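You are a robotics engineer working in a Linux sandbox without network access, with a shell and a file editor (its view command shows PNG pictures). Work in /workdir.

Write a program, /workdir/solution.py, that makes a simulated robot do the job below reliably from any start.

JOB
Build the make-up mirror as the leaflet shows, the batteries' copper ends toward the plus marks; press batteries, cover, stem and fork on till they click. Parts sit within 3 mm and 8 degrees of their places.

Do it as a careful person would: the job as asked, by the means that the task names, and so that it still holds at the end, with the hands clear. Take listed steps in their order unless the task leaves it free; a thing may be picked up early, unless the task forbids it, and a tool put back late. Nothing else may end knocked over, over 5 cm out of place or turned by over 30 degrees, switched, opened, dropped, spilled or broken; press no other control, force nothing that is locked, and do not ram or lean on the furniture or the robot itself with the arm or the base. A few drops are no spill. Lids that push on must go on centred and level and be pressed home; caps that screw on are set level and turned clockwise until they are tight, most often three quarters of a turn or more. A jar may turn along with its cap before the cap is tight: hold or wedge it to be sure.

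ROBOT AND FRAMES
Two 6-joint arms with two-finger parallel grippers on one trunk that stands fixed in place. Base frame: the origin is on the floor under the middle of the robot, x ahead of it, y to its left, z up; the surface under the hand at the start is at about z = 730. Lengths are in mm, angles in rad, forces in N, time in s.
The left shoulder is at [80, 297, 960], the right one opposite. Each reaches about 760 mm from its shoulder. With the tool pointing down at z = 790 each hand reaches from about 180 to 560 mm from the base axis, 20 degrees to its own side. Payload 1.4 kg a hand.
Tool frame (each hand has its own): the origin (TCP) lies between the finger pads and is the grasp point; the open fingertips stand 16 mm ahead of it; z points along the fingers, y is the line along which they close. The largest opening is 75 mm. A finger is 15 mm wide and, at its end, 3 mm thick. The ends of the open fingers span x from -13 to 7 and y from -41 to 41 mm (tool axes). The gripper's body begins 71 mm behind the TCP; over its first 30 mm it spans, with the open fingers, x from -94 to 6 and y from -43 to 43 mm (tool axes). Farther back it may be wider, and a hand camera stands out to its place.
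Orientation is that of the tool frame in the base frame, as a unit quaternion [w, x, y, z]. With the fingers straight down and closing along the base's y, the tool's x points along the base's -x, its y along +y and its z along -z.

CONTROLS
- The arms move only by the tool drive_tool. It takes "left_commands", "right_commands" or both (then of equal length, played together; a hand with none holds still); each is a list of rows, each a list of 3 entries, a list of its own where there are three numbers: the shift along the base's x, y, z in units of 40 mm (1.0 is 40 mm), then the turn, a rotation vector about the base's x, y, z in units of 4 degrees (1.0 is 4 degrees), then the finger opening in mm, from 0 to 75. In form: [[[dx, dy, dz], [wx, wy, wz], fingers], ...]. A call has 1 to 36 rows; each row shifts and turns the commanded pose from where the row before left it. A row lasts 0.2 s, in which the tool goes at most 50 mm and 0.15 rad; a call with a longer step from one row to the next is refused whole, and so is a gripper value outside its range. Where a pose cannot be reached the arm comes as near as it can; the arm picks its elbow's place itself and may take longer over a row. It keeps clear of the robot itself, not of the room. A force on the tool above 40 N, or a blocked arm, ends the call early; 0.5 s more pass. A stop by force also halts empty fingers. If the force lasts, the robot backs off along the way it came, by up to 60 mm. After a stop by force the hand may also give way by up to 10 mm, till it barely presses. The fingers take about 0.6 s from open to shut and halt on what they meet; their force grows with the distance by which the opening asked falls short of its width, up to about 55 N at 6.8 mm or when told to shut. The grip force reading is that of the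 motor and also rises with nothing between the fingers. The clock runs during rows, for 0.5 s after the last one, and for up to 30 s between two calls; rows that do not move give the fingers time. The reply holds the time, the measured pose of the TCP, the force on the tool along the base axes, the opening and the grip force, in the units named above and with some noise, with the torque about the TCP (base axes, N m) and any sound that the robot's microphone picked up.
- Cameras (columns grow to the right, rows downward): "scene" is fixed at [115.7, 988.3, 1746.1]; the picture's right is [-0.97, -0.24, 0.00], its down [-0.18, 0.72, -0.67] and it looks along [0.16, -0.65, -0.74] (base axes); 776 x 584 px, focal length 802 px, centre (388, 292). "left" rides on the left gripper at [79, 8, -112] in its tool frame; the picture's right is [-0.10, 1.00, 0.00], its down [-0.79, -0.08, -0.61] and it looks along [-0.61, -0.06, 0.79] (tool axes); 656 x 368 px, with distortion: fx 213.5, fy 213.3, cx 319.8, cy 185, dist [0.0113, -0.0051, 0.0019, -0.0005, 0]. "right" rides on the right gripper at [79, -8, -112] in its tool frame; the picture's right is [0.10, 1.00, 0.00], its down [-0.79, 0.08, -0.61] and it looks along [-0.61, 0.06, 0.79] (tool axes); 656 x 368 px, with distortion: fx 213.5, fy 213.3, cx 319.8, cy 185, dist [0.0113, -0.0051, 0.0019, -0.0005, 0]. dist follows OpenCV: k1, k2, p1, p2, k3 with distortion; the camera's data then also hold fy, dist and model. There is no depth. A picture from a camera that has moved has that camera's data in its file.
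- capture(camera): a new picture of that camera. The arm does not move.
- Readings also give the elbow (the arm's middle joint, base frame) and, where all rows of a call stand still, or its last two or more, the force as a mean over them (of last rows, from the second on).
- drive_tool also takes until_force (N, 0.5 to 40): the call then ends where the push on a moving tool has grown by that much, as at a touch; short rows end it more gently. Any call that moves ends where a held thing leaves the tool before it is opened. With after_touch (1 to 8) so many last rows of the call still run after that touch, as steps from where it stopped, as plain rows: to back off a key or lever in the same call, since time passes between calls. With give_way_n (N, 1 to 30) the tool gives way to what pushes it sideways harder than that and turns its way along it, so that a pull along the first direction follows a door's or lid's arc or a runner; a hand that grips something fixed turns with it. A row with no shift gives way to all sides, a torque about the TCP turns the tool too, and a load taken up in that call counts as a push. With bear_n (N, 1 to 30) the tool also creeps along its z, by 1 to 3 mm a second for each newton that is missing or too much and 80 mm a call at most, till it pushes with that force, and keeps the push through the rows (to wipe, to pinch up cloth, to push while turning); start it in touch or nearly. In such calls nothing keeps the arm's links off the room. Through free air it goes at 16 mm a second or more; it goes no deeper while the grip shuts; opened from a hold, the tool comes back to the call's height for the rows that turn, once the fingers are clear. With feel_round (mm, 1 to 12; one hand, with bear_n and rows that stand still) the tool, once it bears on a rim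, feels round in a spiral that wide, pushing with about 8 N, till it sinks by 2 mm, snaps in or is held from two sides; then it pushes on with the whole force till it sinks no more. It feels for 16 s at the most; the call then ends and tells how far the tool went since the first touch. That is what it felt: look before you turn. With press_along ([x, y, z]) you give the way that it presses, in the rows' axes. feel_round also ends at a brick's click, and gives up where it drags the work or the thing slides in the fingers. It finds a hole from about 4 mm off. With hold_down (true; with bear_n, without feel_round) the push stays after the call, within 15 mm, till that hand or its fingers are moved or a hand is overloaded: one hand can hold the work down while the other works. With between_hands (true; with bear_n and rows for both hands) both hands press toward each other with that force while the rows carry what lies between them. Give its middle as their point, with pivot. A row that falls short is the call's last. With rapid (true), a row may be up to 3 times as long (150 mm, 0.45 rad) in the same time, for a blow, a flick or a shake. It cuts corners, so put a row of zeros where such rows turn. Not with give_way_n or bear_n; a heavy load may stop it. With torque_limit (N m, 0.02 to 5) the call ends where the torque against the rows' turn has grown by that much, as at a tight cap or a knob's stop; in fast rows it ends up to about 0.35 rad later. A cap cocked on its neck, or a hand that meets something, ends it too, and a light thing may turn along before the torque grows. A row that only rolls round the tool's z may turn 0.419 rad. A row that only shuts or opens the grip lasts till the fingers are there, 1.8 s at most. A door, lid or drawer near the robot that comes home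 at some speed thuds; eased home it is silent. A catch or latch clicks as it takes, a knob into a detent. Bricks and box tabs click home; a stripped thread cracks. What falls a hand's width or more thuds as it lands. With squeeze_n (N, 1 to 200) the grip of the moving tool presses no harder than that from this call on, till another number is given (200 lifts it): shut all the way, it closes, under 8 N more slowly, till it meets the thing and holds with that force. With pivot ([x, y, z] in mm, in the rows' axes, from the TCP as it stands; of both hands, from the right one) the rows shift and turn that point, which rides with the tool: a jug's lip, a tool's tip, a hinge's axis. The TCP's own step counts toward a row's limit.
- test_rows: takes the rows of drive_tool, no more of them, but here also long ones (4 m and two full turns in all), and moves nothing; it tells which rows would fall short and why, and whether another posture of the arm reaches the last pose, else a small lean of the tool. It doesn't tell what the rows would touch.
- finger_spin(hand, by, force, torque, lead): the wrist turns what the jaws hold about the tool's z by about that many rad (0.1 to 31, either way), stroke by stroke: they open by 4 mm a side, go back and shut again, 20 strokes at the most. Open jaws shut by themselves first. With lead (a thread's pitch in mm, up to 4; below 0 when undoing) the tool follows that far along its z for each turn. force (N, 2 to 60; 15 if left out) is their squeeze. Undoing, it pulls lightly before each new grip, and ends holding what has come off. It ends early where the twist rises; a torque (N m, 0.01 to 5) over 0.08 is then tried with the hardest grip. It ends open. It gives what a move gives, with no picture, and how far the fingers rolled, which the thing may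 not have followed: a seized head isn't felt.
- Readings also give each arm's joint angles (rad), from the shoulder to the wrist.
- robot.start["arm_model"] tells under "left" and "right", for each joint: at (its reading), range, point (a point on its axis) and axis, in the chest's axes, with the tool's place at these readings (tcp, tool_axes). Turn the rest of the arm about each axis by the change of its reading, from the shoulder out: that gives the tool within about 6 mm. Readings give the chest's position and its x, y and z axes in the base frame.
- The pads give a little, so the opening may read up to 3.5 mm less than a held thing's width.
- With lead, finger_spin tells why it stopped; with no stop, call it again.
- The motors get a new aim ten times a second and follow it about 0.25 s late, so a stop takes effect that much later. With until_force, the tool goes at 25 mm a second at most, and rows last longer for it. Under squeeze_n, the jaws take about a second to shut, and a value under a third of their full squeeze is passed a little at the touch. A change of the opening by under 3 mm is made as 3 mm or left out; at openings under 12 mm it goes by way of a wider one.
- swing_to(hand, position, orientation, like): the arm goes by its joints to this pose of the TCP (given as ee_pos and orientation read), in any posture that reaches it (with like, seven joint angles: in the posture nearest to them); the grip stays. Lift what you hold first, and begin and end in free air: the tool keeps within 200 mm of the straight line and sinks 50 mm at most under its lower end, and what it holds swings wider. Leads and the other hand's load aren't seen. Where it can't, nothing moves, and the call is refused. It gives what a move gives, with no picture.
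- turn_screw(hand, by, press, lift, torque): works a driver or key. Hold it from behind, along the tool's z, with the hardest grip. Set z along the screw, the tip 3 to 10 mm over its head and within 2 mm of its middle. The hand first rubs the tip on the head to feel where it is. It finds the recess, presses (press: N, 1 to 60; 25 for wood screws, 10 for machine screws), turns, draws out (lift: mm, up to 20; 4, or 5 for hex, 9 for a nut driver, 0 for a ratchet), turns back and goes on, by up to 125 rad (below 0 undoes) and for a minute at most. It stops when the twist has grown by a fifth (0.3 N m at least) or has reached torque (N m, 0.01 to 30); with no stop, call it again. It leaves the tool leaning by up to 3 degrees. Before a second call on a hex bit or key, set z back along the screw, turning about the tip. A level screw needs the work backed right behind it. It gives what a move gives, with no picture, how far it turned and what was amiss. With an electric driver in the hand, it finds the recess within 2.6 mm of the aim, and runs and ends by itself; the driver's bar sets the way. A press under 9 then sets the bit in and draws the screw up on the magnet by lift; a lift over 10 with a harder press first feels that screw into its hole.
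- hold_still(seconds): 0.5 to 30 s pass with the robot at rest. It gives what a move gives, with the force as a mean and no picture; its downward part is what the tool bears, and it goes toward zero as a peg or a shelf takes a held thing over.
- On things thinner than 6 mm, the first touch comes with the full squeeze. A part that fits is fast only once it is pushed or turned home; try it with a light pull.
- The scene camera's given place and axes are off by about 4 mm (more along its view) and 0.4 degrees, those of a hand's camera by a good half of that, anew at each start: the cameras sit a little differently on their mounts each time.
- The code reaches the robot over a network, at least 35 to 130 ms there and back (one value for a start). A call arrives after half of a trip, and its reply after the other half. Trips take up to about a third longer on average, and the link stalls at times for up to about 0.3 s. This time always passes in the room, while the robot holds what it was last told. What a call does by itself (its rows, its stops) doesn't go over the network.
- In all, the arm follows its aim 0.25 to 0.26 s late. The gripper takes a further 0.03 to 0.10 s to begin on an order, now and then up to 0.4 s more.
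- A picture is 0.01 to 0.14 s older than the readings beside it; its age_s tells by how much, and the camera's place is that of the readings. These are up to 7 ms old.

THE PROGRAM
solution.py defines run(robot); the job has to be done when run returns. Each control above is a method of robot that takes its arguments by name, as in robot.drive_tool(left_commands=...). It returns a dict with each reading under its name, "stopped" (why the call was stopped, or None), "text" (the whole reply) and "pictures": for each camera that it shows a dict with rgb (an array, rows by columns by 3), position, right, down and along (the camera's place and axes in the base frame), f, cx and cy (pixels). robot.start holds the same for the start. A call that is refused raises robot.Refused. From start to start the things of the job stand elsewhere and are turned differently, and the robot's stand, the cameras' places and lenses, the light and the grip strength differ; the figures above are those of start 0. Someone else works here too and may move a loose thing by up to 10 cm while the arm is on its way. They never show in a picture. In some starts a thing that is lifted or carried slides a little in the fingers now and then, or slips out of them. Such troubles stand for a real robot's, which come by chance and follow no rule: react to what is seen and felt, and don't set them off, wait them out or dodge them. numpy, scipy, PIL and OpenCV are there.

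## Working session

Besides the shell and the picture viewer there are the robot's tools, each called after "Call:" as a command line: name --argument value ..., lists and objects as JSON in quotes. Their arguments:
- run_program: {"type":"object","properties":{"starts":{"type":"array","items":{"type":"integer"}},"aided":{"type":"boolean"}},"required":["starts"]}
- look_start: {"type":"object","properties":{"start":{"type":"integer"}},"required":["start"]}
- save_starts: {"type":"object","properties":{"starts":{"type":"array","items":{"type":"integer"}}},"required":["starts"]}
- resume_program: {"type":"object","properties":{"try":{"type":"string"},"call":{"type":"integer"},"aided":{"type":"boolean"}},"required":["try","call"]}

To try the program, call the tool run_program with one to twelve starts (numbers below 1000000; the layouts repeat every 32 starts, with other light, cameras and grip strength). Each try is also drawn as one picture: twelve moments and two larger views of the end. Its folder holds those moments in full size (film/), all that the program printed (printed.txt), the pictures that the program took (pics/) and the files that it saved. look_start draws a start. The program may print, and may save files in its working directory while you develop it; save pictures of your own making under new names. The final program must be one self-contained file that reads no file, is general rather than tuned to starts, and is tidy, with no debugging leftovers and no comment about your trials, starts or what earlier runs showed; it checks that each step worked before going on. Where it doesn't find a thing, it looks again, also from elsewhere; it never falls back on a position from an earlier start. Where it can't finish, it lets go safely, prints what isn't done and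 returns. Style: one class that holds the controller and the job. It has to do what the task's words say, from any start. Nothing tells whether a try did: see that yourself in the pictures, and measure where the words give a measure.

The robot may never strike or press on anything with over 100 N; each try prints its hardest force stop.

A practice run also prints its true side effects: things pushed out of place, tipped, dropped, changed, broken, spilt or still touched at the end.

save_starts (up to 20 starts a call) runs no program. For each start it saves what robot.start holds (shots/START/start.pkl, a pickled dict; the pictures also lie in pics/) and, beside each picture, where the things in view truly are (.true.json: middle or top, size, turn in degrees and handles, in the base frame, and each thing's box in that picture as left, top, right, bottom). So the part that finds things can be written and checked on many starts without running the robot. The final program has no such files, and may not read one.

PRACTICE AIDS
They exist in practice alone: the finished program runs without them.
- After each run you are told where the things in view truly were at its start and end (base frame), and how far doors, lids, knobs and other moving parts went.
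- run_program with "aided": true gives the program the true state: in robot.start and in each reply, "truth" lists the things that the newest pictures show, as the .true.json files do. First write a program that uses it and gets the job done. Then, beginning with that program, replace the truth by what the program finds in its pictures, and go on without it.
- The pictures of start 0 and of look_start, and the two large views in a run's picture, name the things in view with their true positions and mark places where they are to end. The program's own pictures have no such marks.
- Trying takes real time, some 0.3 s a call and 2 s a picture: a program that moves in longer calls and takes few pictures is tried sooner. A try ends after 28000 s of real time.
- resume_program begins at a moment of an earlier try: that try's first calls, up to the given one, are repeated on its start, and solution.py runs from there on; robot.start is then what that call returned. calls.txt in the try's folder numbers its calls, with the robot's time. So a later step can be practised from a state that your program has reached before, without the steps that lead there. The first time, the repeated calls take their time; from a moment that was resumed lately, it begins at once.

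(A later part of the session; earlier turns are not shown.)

```bash
cd /workdir && ls && wc -l src/*.py && cat s_job.py && cat build.sh && cat dev.py
```

```text
__pycache__
build.sh
cache
chk.py
ck.py
dev.py
dv.py
ed
ex1.py
ld.py
main.py
mont.py
mv.py
near.py
o1.txt
o2.txt
old
pics
px.pkl
resume.txt
runs
s_job.py
shots
solution.py
src
start0
sv.py
t1.py
t10.py
t11.py
t12.py
t13.py
t2.py
t20.py
t21.py
t22.py
t3.py
t30.py
t31.py
t32.py
t33.py
t4.py
t40.py
t41.py
t42.py
t43.py
t44.py
t45.py
t46.py
t47.py
t48.py
t49.py
t5.py
t50.py
t51.py
t52.py
t53.py
t54.py
t55.py
t56.py
t57.py
t58.py
t59.py
t6.py
t60.py
t61.py
t62.py
t63.py
t64.py
t65.py
t66.py
t67.py
t68.py
t69.py
t7.py
t70.py
t71.py
t72.py
t8.py
t9.py
tab.py
top.py
tr.py
truth.pkl
v
zoom.py
   202 src/a_geo.py
   278 src/b_shapes.py
   362 src/c_vision.py
   367 src/d_motion.py
   234 src/e_look.py
   166 src/f_plan.py
   291 src/g_hand.py
    69 src/h_job.py
  1969 total
import sys; sys.path.insert(0,'/workdir')
import dev
def run(robot): dev.job(robot)
#!/bin/sh
cd /workdir; cat src/[a-z]_*.py > main.py
"""development wrapper: records pictures and replies"""
from main import *
import main
import pickle,time,copy,traceback,sys,os,glob
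np.set_printoptions(suppress=True,precision=1,linewidth=170)
class Rec:
    def __init__(s,r,n=0): s.r=r;s.start=r.start;s.Refused=r.Refused;s.n=n;s.calls=[]
    def __getattr__(s,name):
        def f(**k):
            x=getattr(s.r,name)(**k);s.n+=1;s.last=x
            extra=[l[:150] for l in x['text'].split('\n') if not l.startswith(KNOWN) and 'heard: snap'!=l] if name!='capture' else []
            if extra or x['stopped']: print('  ',s.n,'TEXT',extra,file=open('log.txt','a'))
            s.calls.append((s.n,name,k,{a:b for a,b in x.items() if a!='pictures'}));return x
        return f
LIMIT=2400;BRIEF=[]
KNOWN=('time_s','left_','right_','chest','left joints','right joints')
class Dev(MirrorBuilder):
    def __init__(s,robot,resume=None):
        s.log=[];s.moves=[];s.t0=time.time()
        if resume:
            d=pickle.load(open(resume,'rb'));n=d.pop('n');vars(s).update(d);s.robot=Rec(robot,n)
            s.grips={k:grips(k) for k in ALIKE}
        else: super().__init__(Rec(robot))
    def memory(s): return {k:v for k,v in vars(s).items() if k not in('robot','log','moves','grips','t0','survey','take_stock')}
    def checkpoint(s,label,quiet=False):
        pickle.dump(dict(s.memory(),n=s.robot.n,reply={k:x for k,x in s.reply.items() if k!='pictures'}),open('ck_%d.pkl'%s.robot.n,'wb'))
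        if not quiet: print('#',s.robot.n,label,'t=%.0f'%s.reply['time_s'])
    def say(s,*a):
        print(' ',s.robot.n,*a,file=open('log.txt','a'))
        if a[0]=='TROUBLE': BRIEF.append('[%d %s]'%(s.robot.n,str(a[1])[4:]))
        elif a[0]=='peck': BRIEF.append('+' if a[1] else '-')
        elif a[0]=='press': BRIEF.append('P' if a[1] else 'p')
        elif a[0]=='plan' and a[-1]=='spot' and a[5] is False: BRIEF.append('~')
        elif a[1:2]==('DONE',): BRIEF.append(a[0][:4]+' ')
    def off(s,name): return s.offset(name)/spread(1,1)
    def advance(s,name):
        s.checkpoint(name,True)
        try: return super().advance(name)
        except Failure as e: s.say('TROUBLE',e);raise
    def install(s,name):
        if name in s.done: return
        super().install(name);s.say(name,'DONE',s.off(name) if name in('dish','mirror') else '','t=%.0f'%s.reply['time_s'])
    def plan_move(s,name):
        m=super().plan_move(name);tl=lambda T:np.arccos(min(1,-T[2,2]))/DEG
        if np.isfinite(m.cost) and (m.tool is not None or not m.seated): s.say('plan',name[:6],m.hand[0],'w%d'%m.hold['width'],'tilt',m.tool is not None and int(tl(m.tool)),int(tl(m.goal@m.hold['pose'])),'cost %.1f'%m.cost,'seat' if m.seated else 'spot')
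        return m
    def peck(s,name,aside):
        s.trace=[]
        try: r=super().peck(name,aside)
        finally: t=s.trace;s.trace=None
        s.say('peck',r,*t[1:None if r else -1]);return r
    def note(s,h,tag):
        if getattr(s,'trace',None) is not None: s.trace.append(tag+'(%.1f %.1f %.1f)'%tuple(s.off(s.held(h))[:3]))
    def glide(s,h,*a,**k): super().glide(h,*a,**k);s.note(h,'')
    def trim(s,h,*a):
        n=s.robot.n;super().trim(h,*a);s.note(h,'t%d'%(s.robot.n-n))
    def jiggle(s,name,f): super().jiggle(name,f);s.note(s.things[name].anchor,'j')
    def press(s,h,point,most):
        s.forces=[];s.pt=point,carry(inverse(s.tool(h)),point[None]);super().press(h,point,most)
        if most: s.say('press',s.heard_click,len(s.forces)-1,*s.forces[-2:-1])
        del s.forces
    def send(s,h,*a,**k):
        if time.time()-s.t0>LIMIT: raise KeyError('dev time limit')
        r=super().send(h,*a,**k)
        if hasattr(s,'forces'): s.forces.append('%dN'%s.reply[h+'_contact_force'][2]+str(carry(s.tool(h),s.pt[1])[0]-s.pt[0]))
        return r
    def learn(s,v,name):
        T=s.where(name);r=super().learn(v,name)
        if r and v.scores[name][2]: s.say('upset',name,untwist(inverse(T)@s.where(name))/spread(1,1),'%.2f'%v.scores[name][0])
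        return r
    def spot(s,views,name,*a):
        r=super().spot(views,name,*a)
        if a or not r: s.say('spot',name,r,r and middle_of(s.things[name].kind,s.where(name)))
        return r
    def best_swing(s,c):
        s.say=lambda *a:0
        try: return super().best_swing(c)
        finally: del s.say
    def draw_board(s,swing):
        T=s.where('board');super().draw_board(swing);s.say('drawn',swing,untwist(inverse(T)@s.where('board'))/spread(1,1));BRIEF.append('D')
    def second_eye(s,name):
        r=super().second_eye(name)
        if not r: s.say('no second eye')
        return r
    def snap(s,h):
        v=super().snap(h);s.log.append(v);v.picture=s.robot.last['pictures'][h];v.truth=s.robot.last.get('truth');v.reply={k:x for k,x in s.reply.items() if k!='pictures'};v.call=s.robot.n
        for old in s.log[:-26]: vars(old).pop('image',0);vars(old).pop('maps',0)
        v.before=(s.state.copy(),s.doubt.copy(),copy.deepcopy(s.things));return v
    def absorb(s,v,*names):
        super().absorb(v,*names);v.names=names;v.after={n:(t.kind,s.where(n)) for n,t in s.things.items()};v.cam=v.camera.copy();v.scr=[(n,T,g) for n,_,T,g in v.screens]
    def follow(s,h,path,*a,**k):
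        super().follow(h,path,*a,**k);s.moves.append((s.robot.n,h,path,s.posture(h),s.trail[h].copy(),k.get('free',False),s.tool(h)[:3,3]-forward(h,path[-1])[:3,3]))
    def dump(s):
        views=[{k:x for k,x in vars(v).items() if k not in('image','maps','screens')} for v in s.log]
        for v in views: v['picture']=dict(v['picture'],rgb=cv2.imencode('.jpg',np.asarray(v['picture']['rgb'],np.uint8),[cv2.IMWRITE_JPEG_QUALITY,99,cv2.IMWRITE_JPEG_SAMPLING_FACTOR,0x111111])[1].tobytes())
        pickle.dump(dict(views=views,memory=s.memory(),calls=s.robot.calls,moves=s.moves,start={k:v for k,v in s.robot.start.items() if k!='pictures'}),open('data.pkl','wb'))
        print(''.join(BRIEF),'real %.0f cpu %.0f'%(time.time()-s.t0,time.process_time()))
def ck(robot):
    """the checkpoint that fits the moment resumed, among the runs named in resume.txt"""
    fs=[f for p in open('/workdir/resume.txt').read().split() for f in glob.glob('/workdir/runs/'+p)]
    def off(f): r=pickle.load(open(f,'rb'))['reply'];return sum(norm(np.array(r[h+'_ee_pos'])-robot.start[h+'_ee_pos']) for h in HANDS) if 'left_ee_pos' in robot.start else min(norm(np.array(p['position'])-(forward(h,joints_from_reading(h,r[h+'_joint angles']))@shift(79,0,-112))[:3,3]) for h,p in robot.start['pictures'].items() if h in HANDS)
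    return min(fs,key=off)
def start(robot):
    """a fresh builder, or that of the checkpoint which fits the moment resumed"""
    if robot.start.get('time_s',9)<1: return Dev(robot)
    return Dev(robot,ck(robot))
def sc(v): return ' '.join('%s %.2f/%d'%(k[:5],a,b) for k,(a,b,*_) in v.scores.items())

def job(robot):
    s=start(robot)
    try:
        if 'board' in s.things: s.survey=lambda:None;s.take_stock=lambda v:None
        s.build()
    except Exception: print('CRASH',repr(sys.exc_info()[1]),[(f.name,f.lineno) for f in traceback.extract_tb(sys.exc_info()[2]) if 'main' in f.filename][-5:])
    s.dump()
```

```bash
cd /workdir && cat src/a_geo.py src/b_shapes.py
```

```text
"""Builds the make-up mirror with two arms, guided by the cameras on the hands.

Lengths are in mm and angles in rad. A pose is a 4 x 4 matrix; most helpers also take stacks of them.
"""
from contextlib import suppress
from itertools import islice
from types import SimpleNamespace as Record

import cv2
import numpy as np
from scipy.spatial.transform import Rotation

PI = np.pi
DEG = PI / 180
HANDS = ('left', 'right')
TABLE = 730.0
BOARD = 740.0
TABLE_EDGE = -204.0  # along the board's y
MAP = 950  # how far maps of the room extend


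# ---------------------------------------------------------------- poses

def unit(v):
    return v / np.maximum(norm(v)[..., None], 1e-9)


def norm(v):
    return np.sqrt(np.sum(np.square(v), axis=-1))


def pose(R, p):
    R, p = np.asarray(R, float), np.asarray(p, float)
    T = np.zeros(np.broadcast_shapes(R.shape[:-2], p.shape[:-1]) + (4, 4))
    T[..., :3, :3], T[..., :3, 3], T[..., 3, 3] = R, p, 1
    return T


def inverse(T):
    R = np.swapaxes(T[..., :3, :3], -1, -2)
    return pose(R, -(R @ T[..., :3, 3:])[..., 0])


def shift(x=0.0, y=0.0, z=0.0):
    return pose(np.eye(3), np.stack(np.broadcast_arrays(x, y, z), -1))


def turn(axis, angle):
    """A turn about the x (0), y (1) or z (2) axis."""
    T = shift(np.zeros(np.shape(angle)))
    i, j = (axis + 1) % 3, (axis + 2) % 3
    T[..., i, i] = T[..., j, j] = np.cos(angle)
    T[..., j, i] = np.sin(angle)
    T[..., i, j] = -np.sin(angle)
    return T


def twist(d):
    """The pose for [shift, rotation vector]."""
    d = np.asarray(d, float)
    R = Rotation.from_rotvec(d[..., 3:].reshape(-1, 3)).as_matrix()
    return pose(R.reshape(d.shape[:-1] + (3, 3)), d[..., :3])


def untwist(T):
    w = Rotation.from_matrix(T[..., :3, :3].reshape(-1, 3, 3)).as_rotvec()
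    return np.concatenate([T[..., :3, 3], w.reshape(T.shape[:-2] + (3,))], -1)


def carry(T, points):
    """Points (n x 3) moved by a pose or by each of a stack of poses."""
    return points @ np.swapaxes(T[..., :3, :3], -1, -2) + T[..., None, :3, 3]


def grid(*axes):
    """All combinations of the given values, one flat array for each axis."""
    return [a.ravel() for a in np.meshgrid(*axes, indexing='ij')]


def steps(first, last, step):
    return np.arange(first, last + step / 2, step)


# ---------------------------------------------------------------- arms
# Joints: swing, shoulder, elbow, wrist pitch, wrist yaw, wrist roll; the same for both arms.

SHOULDER = {'left': (60.0, 300.0, 960.0), 'right': (60.0, -300.0, 960.0)}
LOWEST = np.array([-2.4, -1.2, 0.52, -1.44, -1.33, -1.96])
HIGHEST = np.array([2.4, 1.9, 2.85, 1.44, 1.33, 1.96])
SLACK = np.array([0.1, 0.1, 0.1, 0.08, 0.15, 0.09])
STIFFNESS = np.array([80e3, 80e3, 80e3, 10e3, 10e3, 10e3])
FRICTION = np.array([0.32, 0.29, 0.2, 0.52, 0.6, 0.62]) * DEG
LOAD_FRICTION = np.array([0, 0.097, 0.095, 0.27, 0.6, 0]) * DEG / 1000
GIVE = np.array([0.06, 0.038, 0.022, 0.21, 0.15, 0]) * DEG / 1000
PLAY = np.array([0.19, 0.09, 0.11, 0.145, 0.19, 0.065]) * DEG
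PLAY_TORQUE = np.array([400, 600, 600, 170, 220, 60])
MOST_WARP = 0.15
WEIGHTS = ((1, (0, 0, 132), 14.4), (2, (120, 0, 55), 9.6), (3, (20, 0, -60), 4.6), (4, (0, 0, -30), 3.9), (6, (-40, 0, -85), 7.8))
HIGH = np.array([0, -0.2, 1.75, 1.2, 0, 0])
JOINT_AXES = (2, 1, 1, 1, 0, 2)
TOOL = shift(-44, 0, -166.3) @ turn(1, PI)


def other_hand(hand):
    return HANDS[hand == 'left']


def joints_from_reading(hand, angles):
    a = np.array(angles, float)[[0, 1, 3, 4, 5, 6]]
    side = 1 if hand == 'left' else -1
    return np.array([-side * a[0], a[1], a[2], a[3], side * (a[4] - PI / 2), side * a[5]])


def links(hand, q):
    """The frames of the six links and of the tool."""
    offsets = (SHOULDER[hand], (20, 0, 0), (0, 0, 264), (245, 0, 60), (0, 0, -74), (0, 0, 0))
    zeros = (0, 0, PI / 2, PI / 2, 0, 0)
    frames, T = [], np.eye(4)
    for k in range(6):
        T = T @ shift(*offsets[k]) @ turn(JOINT_AXES[k], q[..., k] - zeros[k])
        frames.append(T)
    return frames + [T @ TOOL]


def forward(hand, q):
    return links(hand, q)[-1]


def backward(hand, T):
    """The joint angles for a tool pose; a pose beyond reach gives an elbow angle out of range."""
    W = T @ inverse(TOOL)
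    x, y, z = np.moveaxis(W[..., :3, 3] - SHOULDER[hand], -1, 0)
    swing = np.arctan2(y, x)
    Q = turn(2, -swing) @ W
    pitch = np.arctan2(Q[..., 0, 2], Q[..., 2, 2])
    out, up = np.hypot(x, y) - 20 + 74 * np.sin(pitch), z + 74 * np.cos(pitch)
    upper, fore, crook = 264, np.hypot(245, 60), np.arctan2(60, 245)
    bend = np.arccos(np.clip((out ** 2 + up ** 2 - upper ** 2 - fore ** 2) / (2 * upper * fore), -1, 1))
    lean = np.arctan2(out, up) - np.arctan2(fore * np.sin(bend), upper + fore * np.cos(bend))
    return np.stack([swing, lean, bend + crook, pitch - lean - bend - crook + PI,
                     -np.arcsin(np.clip(Q[..., 1, 2], -1, 1)), np.arctan2(Q[..., 1, 0], Q[..., 1, 1])], -1)


def leeway(q):
    """How far the nearest joint is from its limit; negative beyond it."""
    return np.minimum(q - LOWEST, HIGHEST - q).min(-1)


def warp(hand, q, foot):
    """The change of the joints that goes with a small twist of the arm's foot; that of a stretched arm is limited."""
    at = shift(*SHOULDER[hand])
    by = (backward(hand, at @ twist(foot / 1000) @ inverse(at) @ forward(hand, q)) - q) * 1000
    return by * MOST_WARP / np.maximum(np.abs(by).max(-1, keepdims=True), MOST_WARP)


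def flex(torques):
    """How far the motors run ahead of their joints under these torques."""
    return GIVE * torques + PLAY * np.tanh(torques / PLAY_TORQUE)


def jacobian(hand, q, point):
    """How a point that rides with the tool shifts and turns with each joint (6 x 6)."""
    frames = links(hand, q)
    axes = np.array([frames[k][:3, JOINT_AXES[k]] for k in range(6)])
    return np.vstack([np.cross(axes, point - np.array([f[:3, 3] for f in frames[:6]])).T, axes.T])


def burden(hand, q):
    """The torque of the arm's own weight on each joint."""
    frames = links(hand, q)
    weights = [(k, carry(frames[k], np.array([at]))[0], np.array([0, 0, -load])) for k, at, load in WEIGHTS]
    return np.array([sum(np.cross(at - frames[j][:3, 3], force) @ frames[j][:3, JOINT_AXES[j]] for k, at, force in weights if k >= j)
                     for j in range(6)])


def hand_balls(hand, gap):
    """Balls [x, y, z, radius] in the tool's frame that stand for the hand; those of the fingers have no radius."""
    z = np.r_[steps(-4, 16, 4), steps(-60, -10, 10)]
    slanted = np.interp(z, [-45, -42, -35, -20, 0, 16], [-94, -75, -55, -34, -14, -3])
    outline = np.vstack([np.c_[7 + 0 * z, z], np.c_[slanted, z], np.c_[(7 + slanted) / 2, z],
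                         [[-27, -13], [-41, -25], [-55, -35], [-80, -43], [-94, -45]]])
    thick = np.interp(outline[:, 1], [-50, -40, -20, 0, 16], [26, 21, 12, 5, 2.5])
    balls = [np.c_[outline[:, 0], s * (gap / 2 + t), outline[:, 1], 0 * thick] for s in (-1, 1) for t in (0 * thick, thick)]
    x, y = grid(steps(-86, -2, 14), steps(-35, 35, 14))
    balls.append(np.c_[x, y, 0 * x - 74, 0 * x + 10])
    side = 8 if hand == 'left' else -8
    balls.append([[-44, 0, z, 31] for z in (-100, -125, -150, -175)] + [[-80, 0, -95, 18], [87, side, -121, 18]]
                 + [[x, side * x / 87, -121, 9] for x in (-5, 10, 25, 40, 55, 70)])
    return np.vstack(balls)


ARM_BALLS = {1: np.array([[0, 0, 0, 66]] + [[0, 0, z, 48] for z in (60, 130, 200, 264)], float),
             2: np.array([[35, 0, 55, 52]] + [[x, 0, 60, 42] for x in (90, 130, 170, 210, 245)], float),
             3: np.array([[0, 0, -35, 38], [0, 0, -74, 38], [45, 0, -74, 35], [70, 0, -74, 38]], float)}


def arm_balls(hand, q, on_tool):
    """Centres and radii of the balls of an arm in the postures q, with those that ride on its tool."""
    frames = links(hand, q)
    groups = [(frames[k], b) for k, b in ARM_BALLS.items()] + [(frames[-1], on_tool)]
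    return np.concatenate([carry(T, b[:, :3]) for T, b in groups], -2), np.concatenate([b[:, 3] for _, b in groups])


# ---------------------------------------------------------------- shapes
# A shape is a list of convex solids and a table of short bits of edge. The columns of the table are:
# place, direction, the normals of the two faces that meet there, material, length.

PLAIN, PINK, BLUE, WHITE, BRASS, GREEN, COPPER, STEEL, INK = range(9)


def edge_bits(starts, ends, first, second, material, step):
    rows = [np.zeros((0, 14))]
    for a, b, m, n in zip(starts, ends, first, second):
        length = norm(b - a)
        count = max(1, round(length / step))
        if length > 0.3:
            rows += [np.r_[a + (b - a) * u, (b - a) / length, m, n, material, length / count] for u in (np.arange(count) + 0.5) / count]
    return np.vstack(rows)


def loft(low, high, material=PLAIN, edges='lhs', step=2.5):
    """The convex solid between two rings of corners; edges names those that show: low, high, sides."""
    next_low, next_high = np.roll(low, -1, 0), np.roll(high, -1, 0)
    sides = unit(np.cross(next_high - low, high - next_low))
    bottom, top = (s * unit(np.cross(a - a[0], b - a[0]).sum(0)) + 0 * sides
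                   for s, a, b in ((-1, low, next_low), (1, high, next_high)))
    corners, normals = np.vstack([low, high]), np.vstack([sides, bottom[:1], top[:1]])
    kinds = {'l': (low, next_low, sides, bottom), 'h': (high, next_high, sides, top), 's': (low, high, np.roll(sides, 1, 0), sides)}
    bits = [np.zeros((0, 14))] + [edge_bits(*kinds[k], material, step) for k in edges]
    solid = Record(planes=np.c_[normals, (corners @ normals.T).max(0)], corners=corners, material=material)
    return Record(solids=[solid], bits=np.vstack(bits))


def outline(corners, material=PLAIN, normal=(0, 0, 1), step=2.5):
    """A closed line that shows on a face."""
    normals = np.array(normal, float) + 0 * corners
    return Record(solids=[], bits=edge_bits(corners, np.roll(corners, -1, 0), normals, normals, material, step))


def circle(radius, z, count=32):
    a = (np.arange(count) + 0.5) * 2 * PI / count
    return np.c_[radius * np.cos(a), radius * np.sin(a), z + 0 * a]


def oblong(x, y, z):
    (x0, x1), (y0, y1) = (sorted(v) if np.ndim(v) else (-v, v) for v in (x, y))
    return np.array([[x0, y0, z], [x1, y0, z], [x1, y1, z], [x0, y1, z]], float)


def box(x, y, z, *look, **more):
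    """Each of x, y and z is a range, or the half of one about zero."""
    z0, z1 = z if np.ndim(z) else (-z, z)
    return loft(oblong(x, y, z0), oblong(x, y, z1), *look, **more)


def cone(r0, z0, r1, z1, *look, count=32, **more):
    return loft(circle(r0, z0, count), circle(r1, z1, count), *look, **more)


def placed(T, shape):
    R = T[:3, :3]
    bits = shape.bits.copy()
    bits[:, :12] = (bits[:, :12].reshape(-1, 3) @ R.T).reshape(-1, 12)
    bits[:, :3] += T[:3, 3]
    solids = [Record(planes=np.c_[s.planes[:, :3] @ R.T, s.planes[:, 3] + s.planes[:, :3] @ R.T @ T[:3, 3]],
                     corners=carry(T, s.corners), material=s.material) for s in shape.solids]
    return Record(solids=solids, bits=bits)


def joined(*shapes):
    solids = [s for shape in shapes for s in shape.solids]
    corners = np.vstack([s.corners for s in solids])
    return Record(solids=solids, bits=np.vstack([s.bits for s in shapes]), planes=np.vstack([s.planes for s in solids]),
                  firsts=np.cumsum([0] + [len(s.planes) for s in solids[:-1]]), corners=corners, low=corners.min(0), high=corners.max(0))


def distance(shape, points):
    """A lower bound of the distance from the shape; negative inside it."""
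    return np.maximum.reduceat(points @ shape.planes[:, :3].T - shape.planes[:, 3], shape.firsts, -1).min(-1)


def screened(shape, points, eye, grow):
    """Which of the points the shape, grown by so much, hides from the eye."""
    height = points @ shape.planes[:, :3].T - shape.planes[:, 3] - grow
    rise = (eye - points) @ shape.planes[:, :3].T
    rise[np.abs(rise) < 1e-9] = 1e-9
    crossing = -height / rise
    enter = np.maximum.reduceat(np.where(rise < 0, crossing, 0), shape.firsts, -1)
    leave = np.minimum.reduceat(np.where(rise > 0, crossing, 1), shape.firsts, -1)
    return (np.maximum(enter, 0) < np.minimum(leave, 1)).any(-1)


def peg_shape(x, y, low, high, material=STEEL):
    return [box(x, y, (low, high - 1.5), material, 'hs', 1.5), loft(oblong(x, y, high - 1.5), oblong(x - 1.4, y - 1.4, high), material, 'h', 1.5)]


def base_shape():
    """x runs from the batteries to the ring for the dish."""
    def rim(z):
        return np.vstack([circle(22, z)[8 * k:8 * k + 8] + (83 * sx, 33 * sy, 0) for k, (sx, sy) in enumerate([(1, 1), (-1, 1), (-1, -1), (1, -1)])])
    pieces = [loft(rim(0.8), rim(21.7), PINK), *peg_shape(6, 6, 22, 37), placed(shift(64), cone(27.7, 22, 27.7, 28, count=16, edges=''))]
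    pieces += [placed(shift(64), outline(circle(r, z), PLAIN, circle(out, 0))) for r, out in ((24.8, -1), (27.7, 1)) for z in (22, 28)]
    cross = np.vstack([carry(turn(2, k * PI / 2), np.array([[5, -1.2, 22], [5, 1.2, 22], [1.2, 1.2, 22]])) for k in range(4)])
    for s in (-1, 1):
        pieces += [placed(shift(-42, 37 * s), outline(cross, INK, step=1.5)), placed(shift(-86, 37 * s), outline(oblong(5, 1.2, 22), INK, step=1.5)),
                   box((-64 + 26 * s, -64 + 30 * s), 24, (22, 36))]
        for y in (-13, 13):
            cradle = [box(3, 7.4, (22, 26), PLAIN, 'h')] + [box(3, (7.4 * t, 10.4 * t), (22, 33.5), PLAIN, 'hs') for t in (-1, 1)]
            pieces += [placed(shift(-64 + 17 * s, y), piece) for piece in cradle]
    return joined(*pieces)


def fork_shape():
    pieces = [cone(13, 0, 13, 18.2, BRASS), box(72, 8.2, (18.2, 26), BRASS), SOCKET]
    for s in (-1, 1):
        pieces.append(box((62 * s, 72 * s), 9, (26, 78), BRASS, 's'))
        pieces += [placed(shift(67 * s, y), piece) for y in (-6.25, 6.25) for piece in peg_shape(5, 2.75, 78, 100, BRASS)]
    return joined(*pieces)


def mirror_shape():
    disc = [cone(55, -7, 55, 7, PINK, count=64)] + [outline(circle(45, 7.3 * s, 64), PLAIN, (0, 0, s)) for s in (-1, 1)]
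    pin = []
    for x0, x1, y, material in ((54, 61.5, 6, PINK), (61.5, 71, 3, STEEL)):
        rings = [oblong((x0, x1 - bevel), y - bevel, z) for z, bevel in ((-10, 1.4), (-8.5, 0), (8.5, 0), (10, 1.4))]
        pin += [loft(low, high, material, edges, 1.5) for low, high, edges in zip(rings, rings[1:], ('l', 'lhs', 'h'))]
    return joined(*[placed(turn(0, PI / 2), piece) for piece in disc], *[placed(turn(2, a), piece) for a in (0, PI) for piece in pin])


def finger_shape(gap):
    """Both fingers and the body behind them, in the tool's frame."""
    levels = [oblong((x, 7), (0, t), z) for z, x, t in ((-62, -94, 26), (-42, -75, 22), (-20, -34, 12), (0, -14, 5), (16, -3, 2.5))]
    pieces = [loft(a, b, edges='') for a, b in zip(levels, levels[1:])]
    return joined(*[placed(shift(0, gap / 2), p) for p in pieces], *[placed(np.diag([1, -1, 1, 1]) @ shift(0, gap / 2), p) for p in pieces],
                  box((-94, 6), 43, (-105, -62), edges=''))


SOCKET = outline(oblong(6.3, 6.3, 0), PLAIN, (0, 0, -1), 1.5)
STEM_ENDS = [*peg_shape(6, 6, 84, 99), SOCKET]
SHAPES = {
    'board': joined(loft(oblong(228, 48, -10), oblong(328.5, 148.3, 0), BLUE, 'h', 5), box(330, 150, (-10, 0), edges='')),
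    'fittings': joined(box((-236, -224), (84, 96), (0, 12)), *[box((x - 3, x + 3), (y - 10.5, y + 10.5), (0, 12)) for x in (-232, -198) for y in (-55, -105)]),
    'base': base_shape(),
    'battery': joined(*[placed(turn(1, PI / 2), piece) for piece in (cone(7, -25, 7, 10, GREEN, count=24), cone(7, 10, 7, 24, COPPER, 'hs', count=24))]),
    'cover': joined(box(33.5, 27.5, (0, 23.6), WHITE)),
    'dish': joined(cone(23.3, 0, 23.3, 6, WHITE, 'ls'), cone(23.3, 6, 28.7, 24, WHITE, 'hs'), outline(circle(25.2, 24))),
    'stem': joined(cone(15, 0, 15, 18, BRASS), cone(15, 18, 9, 26, BRASS, 'hs'), cone(9, 26, 9, 78, BRASS, 's'), cone(9, 78, 13, 82, BRASS, 'ls'),
                   cone(13, 82, 13, 84, BRASS), *STEM_ENDS),
    'fork': fork_shape(),
    'mirror': mirror_shape(),
    'rack': joined(*[box((62 * s, 72 * s), 9, (0, 62)) for s in (-1, 1)]),
    'leaflet': joined(loft(oblong(210, (-96, -93), 0), oblong(210, (49, 52), 265), WHITE), box(110, (-90, 96), (0, 3), edges='')),
    'stand': joined(box((-110, 165), 470, (780, 846), edges=''), box((-70, 30), 50, (846, 1800), edges='')),
    'unseen parts': joined(box((150, 1200), 900, (700, 860), edges='')),
    'unseen leaflet': joined(loft(oblong((520, 1200), 900, 730), oblong((670, 1200), 900, 1000), edges='')),
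}
STEM_SQUARES = joined(Record(solids=SHAPES['stem'].solids, bits=joined(*STEM_ENDS).bits))
RACK, RACKED = shift(225, 85), shift(225, 85, 59)  # the rack and the mirror in it, on the board
SCREENING = ('base', 'battery', 'cover', 'dish', 'stem', 'fork', 'mirror', 'rack', 'leaflet', 'stand')

# How well a thing's outline has to fit a picture for it to count as seen.
LEAST_SCORE = {'board': 0.3, 'base': 0.28, 'battery': 0.24, 'cover': 0.3, 'dish': 0.28, 'stem': 0.17, 'fork': 0.2, 'mirror': 0.25}

# The ways in which a thing lies on level ground, each with the turn about the vertical after which it looks the same.
RESTS = {
    'base': [(np.eye(4), 360)],
    'battery': [(shift(z=7), 360)],
    'cover': [(np.eye(4), 180)],
    'dish': [(np.eye(4), 10)],
    'stem': [(shift(-45, 0, 15) @ turn(1, PI / 2), 360), (np.eye(4), 90)],
    'fork': [(shift(0, 40, 13) @ turn(0, PI / 2), 360), (np.eye(4), 180)],
    'mirror': [(shift(z=7) @ turn(0, PI / 2), 180)],
}


def middle_of(kind, T):
    return carry(T, SHAPES[kind].bits[:, :3].mean(0, keepdims=True))[..., 0, :]


def swung(degrees):
    """How the board moves when it is drawn by the rack: it swings about the point across from that."""
    return inverse(RACK) @ turn(2, -degrees * DEG) @ RACK


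def tipped(kind, T):
    """The pose T of a resting part, and after it poses in which the part is tipped up on an edge and falls back to it."""
    lean, way = grid(np.array([9, 18]) * DEG, steps(0, 315, 45) * DEG)
    middle = shift(*middle_of(kind, T))
    poses = middle @ np.vstack([np.eye(4)[None], turn(2, way) @ turn(0, lean) @ turn(2, -way)]) @ inverse(middle) @ T
    lowest = carry(poses, SHAPES[kind].corners)[..., 2].min(1)
    return shift(z=lowest[0] - lowest) @ poses


def surface_balls(kind, T):
    """Points spread over the edges of a part that has the pose T, as balls with no radius."""
    points = SHAPES[kind].bits[:, :3]
    points = points[np.unique(np.floor(points / 9), axis=0, return_index=True)[1]]
    return np.c_[carry(T, points), np.zeros(len(points))]



# ---------------------------------------------------------------- how the parts are held and where they go

PARTS = {'first battery': 'battery', 'second battery': 'battery', 'cover': 'cover', 'dish': 'dish', 'stem': 'stem', 'fork': 'fork', 'mirror': 'mirror'}
DOWN = turn(0, PI)

# The turns that leave a part as good as it was.
ALIKE = {'battery': turn(0, steps(-60, 60, 10) * DEG), 'dish': turn(2, steps(0, 350, 10) * DEG), 'stem': turn(2, steps(0, 270, 90) * DEG),
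         **{kind: turn(2, np.array([0, PI])) for kind in ('cover', 'fork', 'mirror')}}

# For each kind of part: the lift that frees it where it starts; the heights over its seat at which it meets the rim, below
# which the seat has caught it and below which it is in as far as it goes without force; how much wider than it the fingers
# open to take it and to let it go; how hard they squeeze; its weight; the height in it at which it is pressed, if it
# clicks; how hard it may be pressed while it is held.
HANDLING = {kind: Record(**dict(zip('frees rim caught rests take leave squeeze weight top bears'.split(), values))) for kind, values in {
    'battery': (8, 10, 6.8, 5.5, 18, 7, 45, 0.25, 7, 33),
    'cover': (8, 14, 9.5, 5.5, 20, 14, 25, 0.3, 24, 23),
    'dish': (8, 6, 3.6, 1.6, 18, 14, 15, 0.3, None, 0),
    'stem': (8, 15, 9.5, 5, 24, 16, 200, 1.0, 99, 23),
    'fork': (8, 15, 9.5, 5, 22, 16, 200, 0.9, 26, 0),
    'mirror': (24, 22, 14, 3.5, 22, 18, 50, 1.4, None, 0)}.items()}
PRESSES = (3, 8, 13, 18, 23, 28, 33)

# By how many degrees the fingers may come at a part aslant: about the tool's x, and about its z.
# For the mirror it is about its pins, which jam in their slots from 7 degrees on, and about the vertical.
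SLANTS = {'battery': ((0,), steps(-24, 24, 12)), 'cover': (steps(-16, 16, 8), (-8, 0, 8)), 'dish': (steps(-20, 20, 10), (0,)),
          'stem': ((0,), steps(-30, 30, 10)), 'fork': ((-12, 0, 12), steps(-24, 24, 12)), 'mirror': ((-4.5, 0, 4.5), steps(-24, 24, 4))}

# How a part may well come to lie in the fingers otherwise than planned: turns in its own frame and in the tool's.
MISHOLDS = {'stem': [(turn(2, a * DEG), np.eye(4)) for a in (-8, 8)], 'fork': [(np.eye(4), turn(1, a * DEG)) for a in (-4, 4)]}
HOVER = 12.0
BACK = 45.0
DETOUR = 1.5
MOST_DRAWN = 32.0
LOOSE_GRIP = 14


def pinches(frames, width, tilts, depth, cost=0.0, seats=True):
    """Holds that pinch each frame's origin along its y, so far ahead of the TCP, with the tool tilted from the frame's z."""
    frames = frames.reshape(-1, 4, 4)
    k, tilt, flip = grid(np.arange(len(frames)), tilts, (0, PI))
    holds = np.zeros(len(k), [('pose', float, (4, 4)), ('width', float), ('depth', float), ('cost', float), ('seats', bool)])
    holds['pose'] = frames[k] @ turn(1, tilt * DEG) @ turn(2, flip) @ shift(z=-depth)
    holds['width'], holds['depth'], holds['cost'], holds['seats'] = width, depth, np.broadcast_to(cost, len(frames))[k], seats
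    return holds


def grips(kind):
    """The ways to hold a part. Each has the tool's pose in the part's frame; some are only good for moving it about."""
    quarter, points = turn(2, PI / 2), SHAPES[kind].bits[::3, :3]
    if kind == 'battery':
        along, roll = grid((-4, 0, 4), steps(-30, 30, 10))
        ends, rolls = grid((-20, -14, 0, 14, 20), (-24, -12, 0, 12, 24))
        aside, lean = grid((-4, 0, 4), (-12, 0, 12))
        holds = [pinches(shift(along) @ turn(0, roll * DEG) @ DOWN, 14, steps(-36, 36, 12), 10, 0.05 * np.abs(along)),
                 pinches(shift(ends) @ turn(0, rolls * DEG) @ DOWN, 14, steps(-63, 63, 7), 10, 0.3 + (ends / 20) ** 4, False),
                 pinches(shift(0, aside) @ quarter @ turn(0, lean * DEG) @ DOWN, 50, steps(-60, 60, 10), 10, 0.5 + 0.2 * np.abs(aside), False)]
    elif kind == 'cover':
        holds = [pinches(shift(z=16) @ T @ DOWN, width, steps(-48, 48, 8), 8, cost) for T, width, cost in ((np.eye(4), 55, 0), (quarter, 67, 2.0))]
    elif kind == 'dish':
        around = turn(2, steps(0, 345, 15) * DEG)
        holds = [pinches(shift(z=22) @ around[:12] @ DOWN, 57, steps(-60, 60, 10), 4),
                 pinches(around @ shift(0, 26, 18) @ turn(0, -0.2) @ DOWN, 3, steps(-60, 60, 15), 10, 1.0, False)]
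    elif kind == 'stem':
        height, around = grid((42, 54, 66), steps(0, 350, 10))
        holds = [pinches(shift(z=height) @ turn(2, around * DEG) @ turn(1, PI / 2), 18, steps(-50, 60, 10), 5, 0.5),
                 pinches(shift(z=9) @ turn(2, steps(0, 345, 15) * DEG) @ turn(1, PI / 2), 30, steps(-60, 60, 15), 6, 1.0, False),
                 pinches(shift(z=92) @ np.array([np.eye(4), quarter]) @ DOWN, 12, steps(-30, 30, 10), 10)]
    elif kind == 'fork':
        side, height = grid((-67, 67), (45, 58, 70))
        holds = [pinches(shift(side, 0, height) @ quarter @ DOWN, 10, steps(-140, 140, 10), 7, 0.5 + 0.01 * (height - 45)),
                 pinches(shift(np.array([-38, 38]), 0, 23) @ turn(0, PI / 2), 8, np.r_[steps(-45, 45, 15), steps(135, 225, 15)], 8, 1.0, False)]
    else:
        around, aside = grid(steps(-90, 90, 6), steps(-30, 30, 15))
        holds = [pinches(turn(1, around * DEG) @ shift(aside, 0, np.sqrt(55 ** 2 - aside ** 2) - lap / 2) @ DOWN, 14, (0,), 16 - lap / 2,
                         (aside / 50) ** 2 + (34 - lap) / 30) for lap in (22, 34)]
        points = np.vstack([points] + [SHAPES['fork'].bits[:, :3] - (x, 0, 83) for x in (-3, 3)])
    holds = np.concatenate(holds)
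    hands = {width: finger_shape(width + 1.5) for width in np.unique(holds['width'])}
    return holds[[kind == 'dish' or distance(hands[h['width']], carry(inverse(h['pose']), points)).min() > 0 for h in holds]]
```

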